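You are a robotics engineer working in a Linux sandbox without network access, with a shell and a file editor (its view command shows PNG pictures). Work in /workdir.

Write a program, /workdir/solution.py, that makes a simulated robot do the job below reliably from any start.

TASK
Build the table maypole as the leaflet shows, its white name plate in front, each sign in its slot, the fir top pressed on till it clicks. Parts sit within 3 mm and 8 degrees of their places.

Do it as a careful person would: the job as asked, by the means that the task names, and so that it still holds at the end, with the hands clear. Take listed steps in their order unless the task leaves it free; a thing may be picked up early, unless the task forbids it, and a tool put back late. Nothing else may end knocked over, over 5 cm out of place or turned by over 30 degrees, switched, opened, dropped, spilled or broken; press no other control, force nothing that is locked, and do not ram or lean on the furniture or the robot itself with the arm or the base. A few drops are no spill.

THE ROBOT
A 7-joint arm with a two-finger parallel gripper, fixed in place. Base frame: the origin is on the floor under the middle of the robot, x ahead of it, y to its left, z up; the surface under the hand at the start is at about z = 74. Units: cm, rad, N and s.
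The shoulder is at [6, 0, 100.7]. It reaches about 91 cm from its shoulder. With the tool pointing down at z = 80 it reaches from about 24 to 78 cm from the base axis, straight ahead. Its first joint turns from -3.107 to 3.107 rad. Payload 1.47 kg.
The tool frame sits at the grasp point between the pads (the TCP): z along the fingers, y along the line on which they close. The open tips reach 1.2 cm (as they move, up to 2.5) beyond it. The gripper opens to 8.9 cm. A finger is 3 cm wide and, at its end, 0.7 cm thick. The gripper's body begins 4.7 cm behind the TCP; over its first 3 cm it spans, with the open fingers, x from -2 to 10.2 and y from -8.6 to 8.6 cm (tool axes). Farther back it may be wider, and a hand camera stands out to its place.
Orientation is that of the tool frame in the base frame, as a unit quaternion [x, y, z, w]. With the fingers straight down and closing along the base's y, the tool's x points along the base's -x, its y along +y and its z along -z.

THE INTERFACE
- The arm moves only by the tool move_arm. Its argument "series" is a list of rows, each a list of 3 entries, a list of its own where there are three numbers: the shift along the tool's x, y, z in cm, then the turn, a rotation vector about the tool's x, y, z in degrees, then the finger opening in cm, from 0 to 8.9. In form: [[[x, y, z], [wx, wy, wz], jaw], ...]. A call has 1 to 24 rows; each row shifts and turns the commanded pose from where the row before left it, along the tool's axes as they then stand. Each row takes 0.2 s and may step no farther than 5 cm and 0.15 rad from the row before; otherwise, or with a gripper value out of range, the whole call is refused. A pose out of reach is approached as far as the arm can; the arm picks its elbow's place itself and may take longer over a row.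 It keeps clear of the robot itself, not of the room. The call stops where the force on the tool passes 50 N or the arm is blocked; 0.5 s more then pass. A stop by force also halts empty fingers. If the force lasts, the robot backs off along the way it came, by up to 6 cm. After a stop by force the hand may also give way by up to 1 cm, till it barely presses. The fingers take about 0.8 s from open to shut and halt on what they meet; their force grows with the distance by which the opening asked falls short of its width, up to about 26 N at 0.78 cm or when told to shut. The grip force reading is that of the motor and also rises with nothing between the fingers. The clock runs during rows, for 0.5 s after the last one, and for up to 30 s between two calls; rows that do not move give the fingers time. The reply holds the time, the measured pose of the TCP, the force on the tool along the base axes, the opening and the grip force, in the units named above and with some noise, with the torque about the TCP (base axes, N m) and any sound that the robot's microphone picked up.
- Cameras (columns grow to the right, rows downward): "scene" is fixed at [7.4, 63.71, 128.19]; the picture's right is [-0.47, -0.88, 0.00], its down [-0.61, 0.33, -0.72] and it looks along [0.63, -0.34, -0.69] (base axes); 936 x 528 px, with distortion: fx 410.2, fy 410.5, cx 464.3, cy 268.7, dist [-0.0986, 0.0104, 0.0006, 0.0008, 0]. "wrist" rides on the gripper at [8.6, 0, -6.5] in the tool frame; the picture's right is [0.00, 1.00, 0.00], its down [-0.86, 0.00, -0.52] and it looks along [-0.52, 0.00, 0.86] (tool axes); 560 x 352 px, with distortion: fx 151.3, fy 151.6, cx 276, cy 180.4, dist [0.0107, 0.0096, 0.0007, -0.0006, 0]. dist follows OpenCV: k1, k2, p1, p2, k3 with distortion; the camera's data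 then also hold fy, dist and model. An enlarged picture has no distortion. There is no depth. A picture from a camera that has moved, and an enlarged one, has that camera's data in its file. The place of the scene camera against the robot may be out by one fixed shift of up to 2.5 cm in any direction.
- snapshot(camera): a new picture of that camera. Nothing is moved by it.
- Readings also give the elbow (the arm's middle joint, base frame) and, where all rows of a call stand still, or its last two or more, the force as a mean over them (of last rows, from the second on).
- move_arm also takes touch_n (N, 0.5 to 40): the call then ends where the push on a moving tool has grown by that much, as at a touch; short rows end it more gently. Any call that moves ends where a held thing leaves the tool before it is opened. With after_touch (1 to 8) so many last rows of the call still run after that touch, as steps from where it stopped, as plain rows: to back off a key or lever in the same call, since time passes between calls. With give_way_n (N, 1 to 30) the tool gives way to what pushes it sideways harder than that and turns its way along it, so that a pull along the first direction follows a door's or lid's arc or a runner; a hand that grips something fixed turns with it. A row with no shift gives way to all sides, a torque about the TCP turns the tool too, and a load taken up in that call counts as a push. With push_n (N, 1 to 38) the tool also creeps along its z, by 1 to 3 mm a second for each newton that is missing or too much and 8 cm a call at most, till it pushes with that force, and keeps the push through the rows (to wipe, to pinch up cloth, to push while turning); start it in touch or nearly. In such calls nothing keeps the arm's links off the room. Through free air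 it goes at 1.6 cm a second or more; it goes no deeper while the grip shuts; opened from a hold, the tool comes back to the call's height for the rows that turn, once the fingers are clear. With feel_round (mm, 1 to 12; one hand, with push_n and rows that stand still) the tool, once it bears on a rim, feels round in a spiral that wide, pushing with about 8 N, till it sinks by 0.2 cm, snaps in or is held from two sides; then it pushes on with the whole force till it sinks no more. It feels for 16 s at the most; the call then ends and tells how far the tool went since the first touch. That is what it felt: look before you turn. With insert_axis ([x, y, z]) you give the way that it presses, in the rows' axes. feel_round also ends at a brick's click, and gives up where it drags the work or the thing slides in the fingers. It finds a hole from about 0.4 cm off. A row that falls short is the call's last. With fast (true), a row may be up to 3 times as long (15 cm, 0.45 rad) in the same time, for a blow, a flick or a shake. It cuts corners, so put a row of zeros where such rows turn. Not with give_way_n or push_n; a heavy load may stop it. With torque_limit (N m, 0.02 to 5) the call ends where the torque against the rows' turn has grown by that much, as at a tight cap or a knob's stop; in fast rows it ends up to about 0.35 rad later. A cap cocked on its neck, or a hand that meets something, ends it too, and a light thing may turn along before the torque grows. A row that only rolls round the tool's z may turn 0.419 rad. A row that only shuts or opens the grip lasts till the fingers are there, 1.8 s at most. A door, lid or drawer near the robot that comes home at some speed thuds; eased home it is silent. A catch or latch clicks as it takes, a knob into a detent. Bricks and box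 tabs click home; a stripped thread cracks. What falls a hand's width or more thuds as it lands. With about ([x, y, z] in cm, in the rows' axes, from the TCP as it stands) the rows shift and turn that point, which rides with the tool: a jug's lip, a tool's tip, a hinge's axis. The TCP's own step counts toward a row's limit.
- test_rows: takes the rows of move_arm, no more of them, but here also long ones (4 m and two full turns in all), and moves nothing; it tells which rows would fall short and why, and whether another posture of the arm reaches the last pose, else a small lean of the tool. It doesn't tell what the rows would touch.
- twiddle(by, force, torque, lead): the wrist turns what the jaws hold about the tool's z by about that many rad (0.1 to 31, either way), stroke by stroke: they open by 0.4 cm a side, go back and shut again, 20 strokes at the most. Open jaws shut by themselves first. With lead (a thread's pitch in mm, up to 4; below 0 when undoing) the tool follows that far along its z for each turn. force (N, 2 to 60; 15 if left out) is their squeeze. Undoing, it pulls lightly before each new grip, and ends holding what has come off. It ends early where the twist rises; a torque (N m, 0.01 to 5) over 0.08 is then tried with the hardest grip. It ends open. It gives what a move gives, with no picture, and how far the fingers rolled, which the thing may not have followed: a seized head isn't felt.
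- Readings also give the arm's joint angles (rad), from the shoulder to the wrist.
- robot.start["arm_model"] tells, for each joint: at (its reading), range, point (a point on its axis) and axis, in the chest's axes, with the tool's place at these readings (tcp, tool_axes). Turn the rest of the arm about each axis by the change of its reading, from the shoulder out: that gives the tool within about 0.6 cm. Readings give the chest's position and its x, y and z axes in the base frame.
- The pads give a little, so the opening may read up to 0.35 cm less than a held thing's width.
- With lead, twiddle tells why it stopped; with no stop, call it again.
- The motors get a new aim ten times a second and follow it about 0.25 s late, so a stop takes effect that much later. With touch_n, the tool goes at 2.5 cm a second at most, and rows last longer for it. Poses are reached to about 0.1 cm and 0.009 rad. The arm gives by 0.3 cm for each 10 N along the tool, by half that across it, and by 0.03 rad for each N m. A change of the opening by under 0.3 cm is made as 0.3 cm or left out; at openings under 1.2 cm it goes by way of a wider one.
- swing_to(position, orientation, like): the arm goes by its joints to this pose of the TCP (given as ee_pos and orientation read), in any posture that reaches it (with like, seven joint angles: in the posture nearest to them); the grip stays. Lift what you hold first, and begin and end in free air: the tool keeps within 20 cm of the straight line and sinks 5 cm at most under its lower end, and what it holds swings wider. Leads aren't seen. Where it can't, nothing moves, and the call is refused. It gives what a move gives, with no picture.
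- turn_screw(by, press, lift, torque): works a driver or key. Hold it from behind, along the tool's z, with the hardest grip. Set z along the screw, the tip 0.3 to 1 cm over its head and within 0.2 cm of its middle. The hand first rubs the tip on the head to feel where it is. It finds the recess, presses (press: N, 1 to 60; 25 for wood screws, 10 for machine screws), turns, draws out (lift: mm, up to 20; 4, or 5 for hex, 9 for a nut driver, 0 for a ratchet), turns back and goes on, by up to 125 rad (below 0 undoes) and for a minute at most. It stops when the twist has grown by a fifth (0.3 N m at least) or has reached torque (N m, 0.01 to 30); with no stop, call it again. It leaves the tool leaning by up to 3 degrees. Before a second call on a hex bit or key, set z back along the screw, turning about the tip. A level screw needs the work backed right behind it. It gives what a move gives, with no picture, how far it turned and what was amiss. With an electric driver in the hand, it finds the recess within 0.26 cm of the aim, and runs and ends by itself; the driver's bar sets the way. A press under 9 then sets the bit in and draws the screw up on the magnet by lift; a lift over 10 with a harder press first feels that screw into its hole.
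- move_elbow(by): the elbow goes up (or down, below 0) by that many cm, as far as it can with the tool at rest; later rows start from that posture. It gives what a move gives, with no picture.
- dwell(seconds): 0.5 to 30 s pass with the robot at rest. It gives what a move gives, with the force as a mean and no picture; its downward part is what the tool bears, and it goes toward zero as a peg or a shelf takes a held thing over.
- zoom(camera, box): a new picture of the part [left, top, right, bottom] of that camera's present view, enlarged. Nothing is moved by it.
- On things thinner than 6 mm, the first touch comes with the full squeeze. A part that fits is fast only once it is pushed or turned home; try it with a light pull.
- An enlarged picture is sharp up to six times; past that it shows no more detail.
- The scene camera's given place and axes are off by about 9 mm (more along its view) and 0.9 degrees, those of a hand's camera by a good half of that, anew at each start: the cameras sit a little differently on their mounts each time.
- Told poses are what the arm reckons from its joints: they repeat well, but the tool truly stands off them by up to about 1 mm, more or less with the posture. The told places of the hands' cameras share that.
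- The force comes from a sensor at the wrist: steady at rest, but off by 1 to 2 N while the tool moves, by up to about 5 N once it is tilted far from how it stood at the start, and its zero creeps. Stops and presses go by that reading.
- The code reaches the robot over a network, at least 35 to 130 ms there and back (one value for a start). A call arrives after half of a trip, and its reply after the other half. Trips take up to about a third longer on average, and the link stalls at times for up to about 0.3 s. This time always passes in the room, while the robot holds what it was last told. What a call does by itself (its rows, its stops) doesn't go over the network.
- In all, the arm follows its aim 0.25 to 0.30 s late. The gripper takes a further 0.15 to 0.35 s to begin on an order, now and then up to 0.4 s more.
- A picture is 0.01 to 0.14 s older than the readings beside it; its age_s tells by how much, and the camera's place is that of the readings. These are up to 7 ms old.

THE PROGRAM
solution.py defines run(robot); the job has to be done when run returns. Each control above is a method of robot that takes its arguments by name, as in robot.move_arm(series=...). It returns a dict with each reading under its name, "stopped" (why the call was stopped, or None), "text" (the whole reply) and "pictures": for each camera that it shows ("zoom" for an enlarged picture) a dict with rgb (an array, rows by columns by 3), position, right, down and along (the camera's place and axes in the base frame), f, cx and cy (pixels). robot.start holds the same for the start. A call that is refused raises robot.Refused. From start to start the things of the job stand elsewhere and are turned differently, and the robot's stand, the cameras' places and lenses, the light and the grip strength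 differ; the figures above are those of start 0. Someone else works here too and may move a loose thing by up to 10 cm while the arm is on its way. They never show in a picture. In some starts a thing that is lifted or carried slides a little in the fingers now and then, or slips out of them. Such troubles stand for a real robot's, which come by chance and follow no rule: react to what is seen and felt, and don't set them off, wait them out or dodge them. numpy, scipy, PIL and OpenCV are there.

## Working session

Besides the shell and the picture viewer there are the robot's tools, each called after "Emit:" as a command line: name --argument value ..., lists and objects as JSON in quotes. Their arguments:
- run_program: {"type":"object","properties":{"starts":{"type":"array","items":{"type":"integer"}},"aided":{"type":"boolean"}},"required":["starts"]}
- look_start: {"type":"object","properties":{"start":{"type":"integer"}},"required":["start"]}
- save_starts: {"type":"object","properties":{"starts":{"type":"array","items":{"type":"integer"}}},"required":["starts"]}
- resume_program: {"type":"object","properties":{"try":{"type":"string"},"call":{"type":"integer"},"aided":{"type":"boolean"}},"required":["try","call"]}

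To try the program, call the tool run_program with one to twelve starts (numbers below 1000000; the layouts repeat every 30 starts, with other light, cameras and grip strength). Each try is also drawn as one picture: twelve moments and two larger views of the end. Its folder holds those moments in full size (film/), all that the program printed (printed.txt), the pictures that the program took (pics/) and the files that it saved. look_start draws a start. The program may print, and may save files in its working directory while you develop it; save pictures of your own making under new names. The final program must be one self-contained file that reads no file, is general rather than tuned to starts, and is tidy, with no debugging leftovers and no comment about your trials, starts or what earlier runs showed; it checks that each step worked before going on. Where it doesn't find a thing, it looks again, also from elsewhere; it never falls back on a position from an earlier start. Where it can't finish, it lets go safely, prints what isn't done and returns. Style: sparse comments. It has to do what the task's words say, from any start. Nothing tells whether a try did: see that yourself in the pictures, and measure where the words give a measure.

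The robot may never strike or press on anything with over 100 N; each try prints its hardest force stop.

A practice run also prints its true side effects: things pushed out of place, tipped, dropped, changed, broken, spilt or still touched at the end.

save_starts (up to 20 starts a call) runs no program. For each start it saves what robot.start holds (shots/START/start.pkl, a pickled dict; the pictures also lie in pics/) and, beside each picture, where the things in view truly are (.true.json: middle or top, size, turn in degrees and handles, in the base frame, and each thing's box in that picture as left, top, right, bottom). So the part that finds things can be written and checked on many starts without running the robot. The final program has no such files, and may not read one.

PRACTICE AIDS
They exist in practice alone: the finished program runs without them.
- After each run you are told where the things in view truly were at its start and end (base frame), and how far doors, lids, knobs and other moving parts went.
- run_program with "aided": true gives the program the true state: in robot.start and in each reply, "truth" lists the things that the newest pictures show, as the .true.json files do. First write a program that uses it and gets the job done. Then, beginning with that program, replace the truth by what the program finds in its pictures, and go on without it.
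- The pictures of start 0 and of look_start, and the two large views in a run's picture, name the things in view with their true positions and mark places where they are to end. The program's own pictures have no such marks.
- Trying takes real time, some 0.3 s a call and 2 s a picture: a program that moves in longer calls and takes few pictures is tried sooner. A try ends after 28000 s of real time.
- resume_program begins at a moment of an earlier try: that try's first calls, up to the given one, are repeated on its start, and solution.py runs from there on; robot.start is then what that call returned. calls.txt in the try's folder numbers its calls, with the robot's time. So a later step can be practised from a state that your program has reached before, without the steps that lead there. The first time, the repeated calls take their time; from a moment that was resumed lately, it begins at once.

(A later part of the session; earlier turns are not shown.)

Emit:
run_program --starts '[1,14,2]' --aided true

```text
start 1: the program ran to its end; ended at 923 s after 769 calls; force stops 0; side effects: none; picture: runs/012_start1/film.png
truly, at the start (base frame, cm): striped pole section middle [9.8, 70.4, 78.2], turned -20.0 degrees; long cross arm middle [1.8, 50.5, 74.6], turned 153.0 degrees; striped pole section middle [11.5, 40.2, 78.2], turned -98.0 degrees; short cross arm middle [13.8, 53.9, 74.6], turned -8.0 degrees; striped pole tip middle [27.8, 58.2, 81.4], turned -51.0 degrees; blue stein sign middle [49.4, 8.8, 77.0], turned -51.0 degrees; yellow skep sign middle [40.1, 10.1, 77.0], turned -51.0 degrees; white heart sign middle [53.6, 3.5, 77.0], turned -51.0 degrees; green fir sign middle [48.7, -0.5, 77.0], turned -51.0 degrees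; red bell sign middle [44.4, 4.8, 77.0], turned -51.0 degrees; black flower sign middle [45.1, 14.1, 77.0], turned -51.0 degrees; large wreath middle [47.0, 27.8, 75.4], turned -87.0 degrees; small wreath middle [62.3, 26.2, 75.4], turned -89.0 degrees; little fir top middle [65.5, 16.4, 76.8], turned -15.0 degrees; maypole foot middle [33.9, 35.4, 76.1], turned -45.0 degrees; peg board middle [27.8, 58.2, 75.2], turned -51.0 degrees
truly, at the end (base frame, cm): striped pole section middle [33.9, 35.4, 87.3], turned -140.0 degrees; long cross arm middle [33.9, 35.4, 82.5], turned 133.0 degrees; striped pole section middle [33.9, 35.4, 80.6], turned -137.0 degrees; short cross arm middle [34.0, 35.4, 89.2], turned 130.0 degrees; striped pole tip middle [33.9, 35.4, 96.0], turned -49.0 degrees; blue stein sign middle [27.7, 41.9, 84.5], turned -46.0 degrees; yellow skep sign middle [30.7, 38.7, 84.5], turned -46.0 degrees; green fir sign middle [40.0, 28.9, 84.5], turned -46.0 degrees; red bell sign middle [31.0, 38.9, 91.2], turned -48.0 degrees; large wreath middle [33.9, 35.4, 96.7], turned -40.0 degrees; small wreath middle [33.9, 35.5, 99.5], turned -54.0 degrees; little fir top middle [33.9, 35.4, 103.8], turned 11.0 degrees; maypole foot middle [33.9, 35.4, 76.1], turned -45.0 degrees
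verify large wreath 0.70 [33.87 35.42 96.71] lean 0 yaw 50 err [0.07 0.02 0.01] yaw -40.0 tilt 0 (0.00 0.04 0.03|0.0 0.0 5.6)
[685 819s] STEP small wreath
[690 825s]   inspect small wreath 0.70 [62.36 26.22 75.39] lean 0 yaw 1 err [ 0.06  0.02 -0.01] yaw -89.0 tilt 0
[690 825s]   grip 0.0 4.2 tilt 0
[693 830s]   take small wreath 0.78 [62.33 26.17 75.4 ] lean 0 yaw 1 err [ 0.03 -0.03 -0.  ] yaw -89.0 tilt 0
[700 837s]   take small wreath 0.65 [62.34 26.17 75.42] lean 0 yaw 1 err [ 0.04 -0.03  0.02] yaw -89.0 tilt 0
[709 846s]   in hand (-0.04 0.04 -0.01|-0.0 -0.1 -0.1) (-0.03 0.08 -0.08|0.2 -0.0 7.5) [0.35 0.47 0.65]
[713 850s]   mate (0.01 0.03 0.01|-0.0 0.0 -0.1) 0.74
[715 851s]   in hand (-0.03 0.01 -0.01|0.0 0.0 0.0) (0.03 0.04 -0.10|0.4 0.1 7.5) [0.52 0.63 0.74]
[717 856s]   peck 0 [ 0.03  0.01 -0.7 ] [0.6 0.6 0. ]
[718 859s]   down [ 0.07 -0.   -0.  ] [0.6 0.7 1.9]
[724 865s]   verify small wreath 0.63 [33.97 35.5  99.57] lean 0 yaw 38 err [0.07 0.   0.07] yaw -53.0 tilt 0 (0.09 0.06 0.07|-0.3 -0.1 -6.7)
[724 865s] STEP fir top
[729 872s]   inspect fir top 0.69 [65.48 16.35 76.97] lean 0 yaw 3 err [-0.02 -0.05  0.17] yaw -15.0 tilt 0
[729 872s]   grip 0.0 6.0 tilt 0
[732 877s]   take fir top 0.84 [65.49 16.35 76.96] lean 0 yaw 3 err [-0.01 -0.05  0.16] yaw -15.0 tilt 0
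[735 882s]   take fir top 0.81 [65.49 16.34 76.95] lean 0 yaw 3 err [-0.01 -0.06  0.15] yaw -15.0 tilt 0
[740 888s]   in hand (-0.01 0.08 0.00|-0.0 -0.1 -0.1) (-0.03 0.08 0.01|-0.1 -0.2 -2.2) [0.47 0.79 0.77]
[744 893s]   mate (0.00 0.00 0.03|-0.0 0.0 -0.0) 0.65
[746 895s]   in hand (0.01 0.00 0.00|-0.0 0.1 -0.0) (0.01 0.01 -0.00|-0.2 0.1 -0.4) [0.81 0.81 0.81]
[753 903s]   peck 0 [-0.03  0.02 -0.74] [ 0.6  0.3 -0.1]
[754 904s]   down [0.05 0.05 0.16] [0.4 0.5 2.9]
[755 906s]   press [ 0.03  0.04 -0.01] [0.36 0.36 4.56] None
[756 907s]   press [0.06 0.05 0.02] [0.32 0.35 5.9 ] None
[757 908s]   press [0.06 0.04 0.01] [0.37 0.36 8.54] None
[758 909s]   press [0.08 0.04 0.  ] [0.42 0.4  9.95] None
[759 910s]   press [ 0.14  0.07 -0.06] [ 0.31  0.37 12.32] None
[760 912s]   press [ 0.09  0.09 -0.07] [ 0.48  0.38 14.01] None
[761 913s]   press [ 0.16  0.18 -0.08] [ 0.52  0.32 15.13] None
[762 914s] !! move_arm None snap [34.09, 35.63, 103.81] 3.57
[762 914s]   press [ 0.16  0.13 -0.18] [ 0.51  0.29 16.75] snap
[769 923s]   verify fir top 0.68 [ 33.95  35.45 103.79] lean 1 yaw 29 err [ 0.05  0.05 -0.01] yaw 11.0 tilt 0 (0.06 0.07 -0.03|0.2 -0.9 -0.1)
The maypole is built.
[769 923s] cpu 93

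start 14: the program ran to its end; ended at 200 s after 132 calls; force stops 0; side effects: none; picture: runs/012_start14/film.png
truly, at the start (base frame, cm): striped pole section middle [9.5, 76.4, 78.2], turned -144.0 degrees; long cross arm middle [13.2, 38.2, 74.6], turned 151.0 degrees; striped pole section middle [31.2, 63.5, 78.2], turned -168.0 degrees; short cross arm middle [19.0, 49.5, 74.6], turned -82.0 degrees; striped pole tip middle [18.8, 66.2, 81.4], turned -46.0 degrees; blue stein sign middle [43.0, 25.4, 77.0], turned -19.0 degrees; yellow skep sign middle [34.5, 21.5, 77.0], turned -19.0 degrees; white heart sign middle [49.4, 23.2, 77.0], turned -19.0 degrees; green fir sign middle [47.4, 17.2, 77.0], turned -19.0 degrees; red bell sign middle [40.9, 19.3, 77.0], turned -19.0 degrees; black flower sign middle [36.5, 27.6, 77.0], turned -19.0 degrees; large wreath middle [42.2, 48.0, 75.4], turned -158.0 degrees; small wreath middle [60.9, 9.9, 75.4], turned -130.0 degrees; little fir top middle [59.7, 25.4, 76.8], turned -49.0 degrees; sign holder middle [42.0, 22.4, 74.8], turned -19.0 degrees; maypole foot middle [30.4, 38.9, 76.1], turned -45.0 degrees
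truly, at the end (base frame, cm): striped pole section middle [9.5, 76.4, 78.2], turned -144.0 degrees; long cross arm middle [13.2, 38.2, 74.6], turned 151.0 degrees; striped pole section middle [31.2, 63.5, 78.2], turned -168.0 degrees; short cross arm middle [19.0, 49.5, 74.6], turned -82.0 degrees; striped pole tip middle [18.9, 66.1, 81.4], turned -43.0 degrees; blue stein sign middle [43.0, 25.4, 77.0], turned -19.0 degrees; yellow skep sign middle [34.5, 21.5, 77.0], turned -19.0 degrees; black flower sign middle [36.5, 27.6, 77.0], turned -19.0 degrees; large wreath middle [42.2, 48.0, 75.4], turned -158.0 degrees; small wreath middle [60.9, 9.9, 75.4], turned -130.0 degrees; little fir top middle [59.7, 25.4, 76.8], turned -49.0 degrees; peg board middle [18.8, 66.2, 75.2], turned -46.0 degrees; maypole foot middle [30.4, 38.9, 76.1], turned -45.0 degrees; leaflet middle [58.8, 59.9, 87.3], turned -50.0 degrees
ction 0.60 [18.87 66.17 79.48] lean 0 yaw -32 err [-12.33   2.67   1.28] yaw -168.0 tilt 0
Trying again: the fingers met something at the pole section
[58 106s]   inspect pole section 0.61 [18.85 66.21 79.57] lean 0 yaw -23 err [-12.35   2.71   1.37] yaw -168.0 tilt 0
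[58 106s]   grip 0.0 4.6 tilt 0
[61 109s]   take pole section 0.56 [18.92 66.17 79.57] lean 0 yaw -23 err [-12.28   2.67   1.37] yaw -168.0 tilt 0
Trying again: the fingers met something at the pole section
[70 121s]   inspect pole section 0.60 [18.89 66.2  79.45] lean 0 yaw -14 err [-12.31   2.7    1.25] yaw -168.0 tilt 0
[70 121s]   grip 0.0 4.6 tilt 0
[73 124s]   take pole section 0.59 [18.79 65.98 79.45] lean 0 yaw -14 err [-12.41   2.48   1.25] yaw -168.0 tilt 0
Trying again: the fingers met something at the pole section
[81 135s]   inspect pole section 0.62 [18.81 66.24 79.37] lean 0 yaw -69 err [-12.39   2.74   1.17] yaw -168.0 tilt 0
[81 135s]   grip 0.02 4.6 tilt 0
[84 138s]   take pole section 0.59 [18.88 66.2  79.37] lean 0 yaw -69 err [-12.32   2.7    1.17] yaw -168.0 tilt 0
Trying again: the fingers met something at the pole section
[92 148s]   inspect pole section 0.64 [18.84 66.2  79.21] lean 0 yaw -73 err [-12.36   2.7    1.01] yaw -168.0 tilt 0
[92 148s]   grip 0.01 4.6 tilt 0
[95 151s]   take pole section 0.59 [18.86 66.13 79.21] lean 0 yaw -73 err [-12.34   2.63   1.01] yaw -168.0 tilt 0
Trying again: the fingers met something at the pole section
[103 162s]   inspect pole section 0.64 [18.82 66.23 79.34] lean 0 yaw -71 err [-12.38   2.73   1.14] yaw -168.0 tilt 0
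[103 162s]   grip 0.02 4.6 tilt 0
[106 165s]   take pole section 0.50 [18.89 66.32 79.34] lean 0 yaw -71 err [-12.31   2.82   1.14] yaw -168.0 tilt 0
Trying again: the fingers met something at the pole section
[114 175s]   inspect pole section 0.63 [18.82 66.19 79.25] lean 0 yaw -73 err [-12.38   2.69   1.05] yaw -168.0 tilt 0
[114 175s]   grip 0.01 4.6 tilt 0
[117 178s]   take pole section 0.59 [18.96 66.18 79.25] lean 0 yaw -73 err [-12.24   2.68   1.05] yaw -168.0 tilt 0
Trying again: the fingers met something at the pole section
[125 189s]   inspect pole section 0.64 [18.86 66.19 79.25] lean 0 yaw -73 err [-12.34   2.69   1.05] yaw -168.0 tilt 0
[125 189s]   grip 0.01 4.6 tilt 0
[128 192s]   take pole section 0.61 [18.95 66.21 79.25] lean 0 yaw -73 err [-12.25   2.71   1.05] yaw -168.0 tilt 0
Trying again: the fingers met something at the pole section
Stopped: the pole section would not go on
[132 200s] cpu 56

start 2: the program ran to its end; ended at 165 s after 112 calls; force stops 0; side effects: none; picture: runs/012_start2/film.png
truly, at the start (base frame, cm): striped pole section middle [23.1, 43.7, 79.4], turned 123.0 degrees; long cross arm middle [19.3, 44.9, 74.6], turned -24.0 degrees; striped pole section middle [12.8, 68.9, 78.2], turned 130.0 degrees; short cross arm middle [26.8, 61.1, 74.6], turned 157.0 degrees; striped pole tip middle [35.5, 65.6, 81.4], turned -44.0 degrees; blue stein sign middle [57.2, 16.5, 77.0], turned -51.0 degrees; yellow skep sign middle [48.0, 17.7, 77.0], turned -51.0 degrees; white heart sign middle [61.6, 11.3, 77.0], turned -51.0 degrees; green fir sign middle [56.6, 7.2, 77.0], turned -51.0 degrees; red bell sign middle [52.3, 12.4, 77.0], turned -51.0 degrees; black flower sign middle [52.9, 21.8,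 77.0], turned -51.0 degrees; large wreath middle [36.4, 27.2, 75.4], turned -149.0 degrees; small wreath middle [64.3, 29.2, 75.4], turned -70.0 degrees; little fir top middle [68.4, 8.0, 75.3], turned 140.0 degrees; maypole foot middle [41.0, 42.4, 76.1], turned -45.0 degrees; peg board middle [35.5, 65.6, 75.2], turned -44.0 degrees
truly, at the end (base frame, cm): striped pole section middle [41.0, 42.4, 80.6], turned 135.0 degrees; long cross arm middle [19.3, 44.9, 74.6], turned -24.0 degrees; striped pole section middle [12.8, 68.9, 78.2], turned 130.0 degrees; short cross arm middle [26.8, 61.1, 74.6], turned 157.0 degrees; striped pole tip middle [35.5, 65.6, 81.4], turned -44.0 degrees; blue stein sign middle [57.2, 16.5, 77.0], turned -51.0 degrees; yellow skep sign middle [48.0, 17.7, 77.0], turned -51.0 degrees; white heart sign middle [61.6, 11.3, 77.0], turned -51.0 degrees; green fir sign middle [56.6, 7.2, 77.0], turned -51.0 degrees; red bell sign middle [52.3, 12.4, 77.0], turned -51.0 degrees; black flower sign middle [52.9, 21.8, 77.0], turned -51.0 degrees; large wreath middle [36.4, 27.2, 75.4], turned -149.0 degrees; small wreath middle [64.3, 29.2, 75.4], turned -70.0 degrees; little fir top middle [68.4, 8.0, 75.3], turned 140.0 degrees; maypole foot middle [41.0, 42.4, 76.1], turned -45.0 degrees; peg board middle [35.5, 65.6, 75.2], turned -44.0 degrees
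w 33
[44 59s]   find small wreath 0.67 [64.37 29.33 75.47] lean 0 yaw 20
[44 59s]   find fir top 0.70 [68.48  8.04 75.32] lean 114 yaw -52
[44 59s] STEP pole section
[49 96s]   inspect pole section 0.76 [23.09 43.77 79.46] lean 0 yaw 124 err [-0.01  0.07  0.06] yaw 123.0 tilt 0
[49 96s]   grip 0.01 4.6 tilt 0
[52 99s]   take pole section 0.87 [23.14 43.75 79.47] lean 0 yaw 123 err [0.04 0.05 0.07] yaw 123.0 tilt 0
[54 103s]   take pole section 0.82 [23.15 43.75 79.46] lean 0 yaw 124 err [0.05 0.05 0.06] yaw 123.0 tilt 0
[58 109s]   in hand (-0.01 0.00 -0.01|0.0 0.3 0.0) (-0.03 0.02 -0.02|0.4 0.7 -4.8) [0.77 0.8  0.8 ]
[62 112s]   mate (0.04 -0.04 -0.00|-0.1 0.0 0.1) 0.88
[64 114s]   in hand (0.00 0.01 -0.00|0.1 0.1 0.3) (0.05 0.01 -0.06|0.1 -0.0 0.1) [0.75 0.76 0.78]
[71 124s]   peck 0 [ 0.05 -0.05 -0.62] [0.3 0.1 0.1]
[72 126s]   down [ 0.   -0.06  0.09] [0.3 0.4 0.6]
[78 132s]   verify pole section 0.64 [41.14 42.52 80.51] lean 0 yaw 134 err [ 0.14  0.12 -0.09] yaw 135.0 tilt 0 (0.01 -0.09 -0.06|0.1 -0.3 -1.7)
[78 132s] STEP long cross arm
[83 137s]   inspect long cross arm 0.85 [19.21 44.94 74.02] lean 0 yaw 156 err [-0.09  0.04 -0.58] yaw -24.0 tilt 0
Trying again: the hand cannot get at the long cross arm
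[87 142s]   inspect long cross arm 0.85 [19.21 44.97 74.11] lean 0 yaw 156 err [-0.09  0.07 -0.49] yaw -24.0 tilt 0
Trying again: the hand cannot get at the long cross arm
[92 146s]   inspect long cross arm 0.85 [19.22 44.93 73.99] lean 0 yaw 156 err [-0.08  0.03 -0.61] yaw -24.0 tilt 0
Trying again: the hand cannot get at the long cross arm
[96 150s]   inspect long cross arm 0.84 [19.19 44.93 73.98] lean 0 yaw 156 err [-0.11  0.03 -0.62] yaw -24.0 tilt 0
Trying again: the hand cannot get at the long cross arm
[100 154s]   inspect long cross arm 0.84 [19.19 44.94 74.  ] lean 0 yaw 156 err [-0.11  0.04 -0.6 ] yaw -24.0 tilt 0
Trying again: the hand cannot get at the long cross arm
[104 158s]   inspect long cross arm 0.86 [19.22 44.98 74.14] lean 0 yaw 156 err [-0.08  0.08 -0.46] yaw -24.0 tilt 0
Trying again: the hand cannot get at the long cross arm
[108 161s]   inspect long cross arm 0.83 [19.16 44.91 73.85] lean 0 yaw 156 err [-0.14  0.01 -0.75] yaw -24.0 tilt 0
Trying again: the hand cannot get at the long cross arm
[112 165s]   inspect long cross arm 0.85 [19.21 44.96 74.03] lean 0 yaw 156 err [-0.09  0.06 -0.57] yaw -24.0 tilt 0
Trying again: the hand cannot get at the long cross arm
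Stopped: the long cross arm would not go on
[112 165s] cpu 62
```

```bash
cd /workdir; ls; ls runs | tail -30; wc -l src/*.py dev/*.py; cat src/a_geom.py src/b_shapes.py
```

```text
dev
pics
runs
shots
solution.py
src
start0
002_start1
004_start2
005_start2
006_start3
007_start10
007_start22
007_start26
007_start27
007_start4
007_start6
008_start1
009_start1
010_start1
010_start11
010_start14
011_start1
011_start14
012_start1
012_start14
012_start2
   164 src/a_geom.py
   154 src/b_shapes.py
   154 src/bb_parts.py
   224 src/c_vision.py
   151 src/d_find.py
   153 src/e_motion.py
   119 src/f_plan.py
   384 src/g_job.py
    43 dev/base0.py
     5 dev/build.py
    23 dev/col.py
    32 dev/dims0.py
    38 dev/harness.py
     4 dev/lib.py
    13 dev/mont.py
    70 dev/phys.py
    12 dev/survey.py
    15 dev/t1.py
    26 dev/t2.py
    37 dev/t3.py
    79 dev/t4.py
     8 dev/t5.py
    15 dev/t6.py
     7 dev/t7.py
    63 dev/t8.py
    21 dev/t9.py
    33 dev/util.py
  2047 total
"""Builds the table maypole. Lengths are in cm, angles in rad; poses are 4 x 4 matrices."""
import itertools
from collections import namedtuple

import cv2
import numpy as np
from scipy.optimize import least_squares
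from scipy.sparse.csgraph import dijkstra
from scipy.spatial import Delaunay, cKDTree
from scipy.spatial.transform import Rotation

UP = np.array([0.0, 0.0, 1.0])
QUARTER, HALF, FULL = np.pi / 2, np.pi, 2 * np.pi
TABLE = 74.0
OPEN = 8.9
LEVERS = np.array([55, 55, 30, 45, 25, 28, 12.0])  # about how far the hand goes for a rad of each joint


class Trouble(Exception):
    """A step did not work out and may be tried again."""


class NoWay(Trouble):
    """The arm cannot get there; it has not moved."""


class Lost(Trouble):
    """A part was looked for everywhere in vain."""


# ---------------------------------------------------------------- geometry

def pose(p=(0, 0, 0), R=None):
    T = np.eye(4)
    T[:3, 3] = p
    if R is not None:
        T[:3, :3] = R
    return T


def rot(vector):
    return cv2.Rodrigues(np.asarray(vector, float))[0]


def rotvec(R):
    return Rotation.from_matrix(R).as_rotvec()


def shift(x=0.0, y=0.0, z=0.0):
    return pose((x, y, z))


def turn(x=0.0, y=0.0, z=0.0):
    return pose(R=rot((x, y, z)))


def inv(T):
    return pose(-T[:3, :3].T @ T[:3, 3], T[:3, :3].T)


def apply(T, points):
    return np.asarray(points, float) @ T[:3, :3].T + T[:3, 3]


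def unit(v):
    return v / np.maximum(np.linalg.norm(v, axis=-1, keepdims=True), 1e-12)


def dot(a, b):
    return np.einsum('...i,...i->...', a, b)


def wrap(angle, period=2 * np.pi):
    return (angle + period / 2) % period - period / 2


def heading(v):
    return np.arctan2(v[1], v[0])


def azimuth(H):
    """Where the hand's camera side points."""
    return heading(H[:3, 1]) + QUARTER


def lean(T):
    return np.arccos(np.clip(T[2, 2], -1, 1))


def apart(A, B):
    """Distance and angle between two poses."""
    return np.linalg.norm(A[:3, 3] - B[:3, 3]), np.linalg.norm(rotvec(A[:3, :3].T @ B[:3, :3]))


def blend(A, B, t):
    return pose(A[:3, 3] + t * (B[:3, 3] - A[:3, 3]), A[:3, :3] @ rot(t * rotvec(A[:3, :3].T @ B[:3, :3])))


def hand_pose(p, side, tilt=0.0):
    """Fingers down, the camera towards that side, the fingers leaning that way by tilt."""
    return pose(p) @ turn(z=side) @ turn(y=-tilt) @ turn(x=np.pi)


def ramp(x, zero, one):
    return np.clip((x - zero) / (one - zero), 0, 1)


def grid(*axes):
    return np.array(list(itertools.product(*axes)), float)


class Chain:
    """Kinematics of the arm."""

    def __init__(self, start):
        model = start['arm_model']
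        chest = pose(start['chest position'], np.array(start['chest axes']).T)
        self.at = np.array(model['at'])
        self.low, self.high = np.array(model['range']).T
        self.points = apply(chest, model['point'])
        self.axes = unit(np.array(model['axis']) @ chest[:3, :3].T)
        self.tool = chest @ pose(model['tcp'], Rotation.from_matrix(np.array(model['tool_axes']).T).as_matrix())
        self.shoulder = self.points[0]

    def forward(self, q):
        """The tool's pose, and a point and the axis of each joint."""
        R, p = np.eye(3), np.zeros(3)
        points, axes = np.empty((7, 3)), np.empty((7, 3))
        for i in range(7):
            points[i], axes[i] = R @ self.points[i] + p, R @ self.axes[i]
            R = R @ rot(self.axes[i] * (q[i] - self.at[i]))
            p = points[i] - R @ self.points[i]
        return pose(p, R) @ self.tool, points, axes

    def bearing(self, p):
        return heading(np.asarray(p)[:2] - self.shoulder[:2])

    def allows(self, q):
        spare = np.array([0.2, 0.15, 0.2, 0.3, 0.3, 0.3, 0.35])
        return np.all(q > self.low + spare) and np.all(q < self.high - spare) and q[3] > 0.62 and q[5] > 0.25

    def solve(self, T, q=None, strict=True):
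        """Joints that reach T with the elbow up and room to spare, or None."""
        if np.linalg.norm(T[:3, 3] - 24.7 * T[:3, 2] - self.shoulder) > 73:
            return None
        fresh = q is None
        if fresh:
            q = np.array([self.bearing(T[:3, 3] - 22 * T[:3, 2]), 0.3, 0, 1.7, 0, 1.1, 0])
            first = self.forward(q)[0]
            q[6] = wrap(heading(first[:3, 1]) - heading(T[:3, 1]))
        q = np.array(q, float)
        q[2] = 0.0
        free = [0, 1, 3, 4, 5, 6]
        for _ in range(30):
            now, points, axes = self.forward(q)
            error = np.r_[(T[:3, 3] - now[:3, 3]) / 30, cv2.Rodrigues(T[:3, :3] @ now[:3, :3].T)[0].ravel()]
            if error @ error < 1e-7:
                if fresh:
                    q[6] = wrap(q[6])
                return q if self.allows(q) or not strict else None
            J = np.hstack([np.cross(axes, now[:3, 3] - points) / 30, axes]).T[:, free]
            step = np.linalg.solve(J.T @ J + 1e-3 * np.eye(6), J.T @ error)
            q[free] += step * min(1.0, 0.5 / np.abs(step).max())
        return None


# ---------------------------------------------------------------- shapes

ANY, GREEN, RED, BROWN, WOOD, YELLOW, BLUE, WHITE, BLACK, STRIPED, BARE = range(11)


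def circle(radius, z, n=40):
    a = np.arange(n) * 2 * np.pi / n
    return np.c_[radius * np.cos(a), radius * np.sin(a), np.full(n, z)]


def rectangle(sx, sy, z, x=0.0, y=0.0):
    return np.array([[x + i * sx / 2, y + j * sy / 2, z] for i, j in ((1, 1), (-1, 1), (-1, -1), (1, -1))])


def spaced(a, b, gap):
    n = max(1, int(np.linalg.norm(b - a) / gap + 0.47))
    return a + (b - a) * ((np.arange(n) + 0.5) / n)[:, None]


class Solid:
    """A convex body between two like polygons. Its edges count in a fit with the given weight."""

    def __init__(self, low, high, colour, bevel=0.0, weight=1.0, capped=True):
        self.low, self.high = low, high
        self.colour, self.bevel, self.weight, self.capped = colour, bevel, weight, capped
        self.smooth = len(low) > 7
        self.corners = np.vstack([low, high])
        self.middle = self.corners.mean(0)
        self.radius = np.linalg.norm(self.corners - self.middle, axis=1).max()
        cap = np.cross(low[1] - low[0], low[2] - low[1])
        normals = unit(np.vstack([np.cross(np.roll(low, -1, 0) - low, high - low), cap, cap]))
        anchors = np.vstack([low, low[0], high[0]])
        self.normals = normals * np.sign(dot(normals, anchors - self.middle))[:, None]
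        self.offsets = dot(self.normals, anchors)

    def edges(self, gap):
        n, rows = len(self.low), []
        for i in range(n):
            lines = [(self.low[i], self.high[i], (i - 1) % n, not self.smooth)]
            if self.capped:
                lines += [(ring[i], ring[(i + 1) % n], n + k, True) for k, ring in enumerate((self.low, self.high))]
            for a, b, other, sharp in lines:
                n1, n2 = self.normals[i], self.normals[other]
                points = spaced(a, b, gap)
                weight = self.weight * np.linalg.norm(b - a) / len(points)
                rows.append(edge_rows(points, unit(b - a), n1, n2, -n1 - n2, self.colour, weight, sharp,
                                      self.bevel * sharp))
        return np.vstack(rows)

    def skin(self, gap, rng):
        """Points spread over the surface, with their normals."""
        low, high, n = self.low, self.high, len(self.low)
        low2, high2, side = np.roll(low, -1, 0), np.roll(high, -1, 0), np.arange(n)
        fans = [(low, low2, high, side), (high, high2, low2, side)]
        if self.capped:
            fans += [(low, low2, np.tile(low.mean(0), (n, 1)), np.full(n, n)),
                     (high, high2, np.tile(high.mean(0), (n, 1)), np.full(n, n + 1))]
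        a, b, c, face = (np.concatenate(column) for column in zip(*fans))
        area = np.cumsum(np.linalg.norm(np.cross(b - a, c - a), axis=1) / 2)
        count = int(area[-1] / gap ** 2) + 1
        k = np.searchsorted(area, (np.arange(count) + 0.5) / count * area[-1])
        s, t = np.sqrt(rng.random((count, 1))), rng.random((count, 1))
        return a[k] + s * (b[k] - a[k] + t * (c[k] - b[k])), self.normals[face[k]]

    def distance(self, points):
        """A lower bound of the distance; below zero inside."""
        return (points @ self.normals.T - self.offsets).max(1)

    def hides(self, eye, points, grow):
        rays = eye - points
        off = np.linalg.norm(np.cross(self.middle - points, unit(rays)), axis=1)
        near = np.flatnonzero(off < self.radius + grow)
        hidden = np.zeros(len(points), bool)
        if len(near):
            rate = rays[near] @ self.normals.T
            t = (self.offsets + grow - points[near] @ self.normals.T) / np.where(rate == 0, 1e-12, rate)
            enter = np.where(rate < 0, t, 0).max(1, initial=0)
            hidden[near] = enter < np.where(rate >= 0, t, 1).min(1, initial=1)
        return hidden


def edge_rows(points, tangent, n1, n2, inward, colour, weight, sharp=True, bevel=0.0):
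    vectors = [np.broadcast_to(v, points.shape) for v in (tangent, n1, n2, unit(inward))]
    return np.hstack([points, *vectors, np.tile([colour, weight, sharp, bevel], (len(points), 1))])


def box(sx, sy, z0, z1, colour, x=0.0, y=0.0, **options):
    return Solid(rectangle(sx, sy, z0, x, y), rectangle(sx, sy, z1, x, y), colour, **options)


def cone(r0, z0, r1, z1, colour, n=40, **options):
    return Solid(circle(r0, z0, n), circle(r1, z1, n), colour, **options)


def rod(a, b, radius, colour, **options):
    u = unit(np.cross(b - a, UP))
    ring = circle(radius, 0, 8)[:, :2] @ np.array([u, unit(np.cross(b - a, u))])
    return Solid(a + ring, b + ring, colour, capped=False, **options)


def rim(outline, normal=UP, gap=0.12, weight=1.0):
    """Edges of a hole in a flat face."""
    rows = []
    for a, b in zip(outline, np.roll(outline, -1, 0)):
        points = spaced(a, b, gap)
        rows.append(edge_rows(points, unit(b - a), normal, normal, (a + b) / 2 - outline.mean(0), ANY,
                              weight * np.linalg.norm(b - a) / len(points)))
    return np.vstack(rows)


class Shape:
    """A thing as the cameras see it: edges, coloured surface points and the solids that hide them."""

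    def __init__(self, solids, marks=(), paint=None, gap=0.15):
        self.solids = solids
        self.corners = np.vstack([s.corners for s in solids])
        self.middle = (self.corners.min(0) + self.corners.max(0)) / 2
        self.radius = np.linalg.norm(self.corners - self.middle, axis=1).max()
        self.edges = np.vstack([s.edges(gap) for s in solids] + list(marks))
        self.edges = self.edges[self.edges[:, 16] > 0]
        rng = np.random.default_rng(0)
        skins = [s.skin(1.7 * gap, rng) for s in solids]
        points, normals = (np.vstack(column) for column in zip(*skins))
        colours = np.concatenate([np.full(len(p), s.colour) for s, (p, _) in zip(solids, skins)])
        if paint:
            colours = paint(points, normals, colours)
        keep = rng.permutation(np.flatnonzero(self.distance(points + 0.02 * normals) > 0))
        self.points, self.normals, self.colours = points[keep], normals[keep], colours[keep]
        cloud = np.vstack([self.corners, self.edges[:, :3], self.points])
        self.cloud = cloud[np.unique(np.round(cloud / (3 * gap)), axis=0, return_index=True)[1]]

    def distance(self, points):
        return np.min([s.distance(points) for s in self.solids], axis=0)

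    def hides(self, eye, points, grow=-0.012):
        return np.any([s.hides(eye, points, grow) for s in self.solids], axis=0)


def pole_shape(top, body=5.5, radius=1.107, pitch=2.68, phase=1.75, share=0.49):
    """A white rod with one red band wound round it, and the given top."""
    marks = []
    for start, inward in ((0.0, UP), (share, -UP)):
        z = np.arange(0.15, body - 0.15, 0.04)
        a = 2 * np.pi * (z / pitch - start) - phase
        out = np.c_[np.cos(a), np.sin(a), 0 * a]
        tangent = unit(np.cross(UP, out) * 2 * np.pi * radius + pitch * UP)
        marks.append(edge_rows(radius * out + np.outer(z, UP), tangent, out, out, inward, RED, 0.1))

    def paint(p, n, colours):
        band = (p[:, 2] / pitch - (np.arctan2(p[:, 1], p[:, 0]) + phase) / (2 * np.pi)) % 1 < share
        return np.where(colours == STRIPED, np.where(band & (np.abs(n[:, 2]) < 0.5), RED, WHITE), colours)
    return Shape([cone(radius, 0, radius, body, STRIPED)] + top, marks, paint)
```

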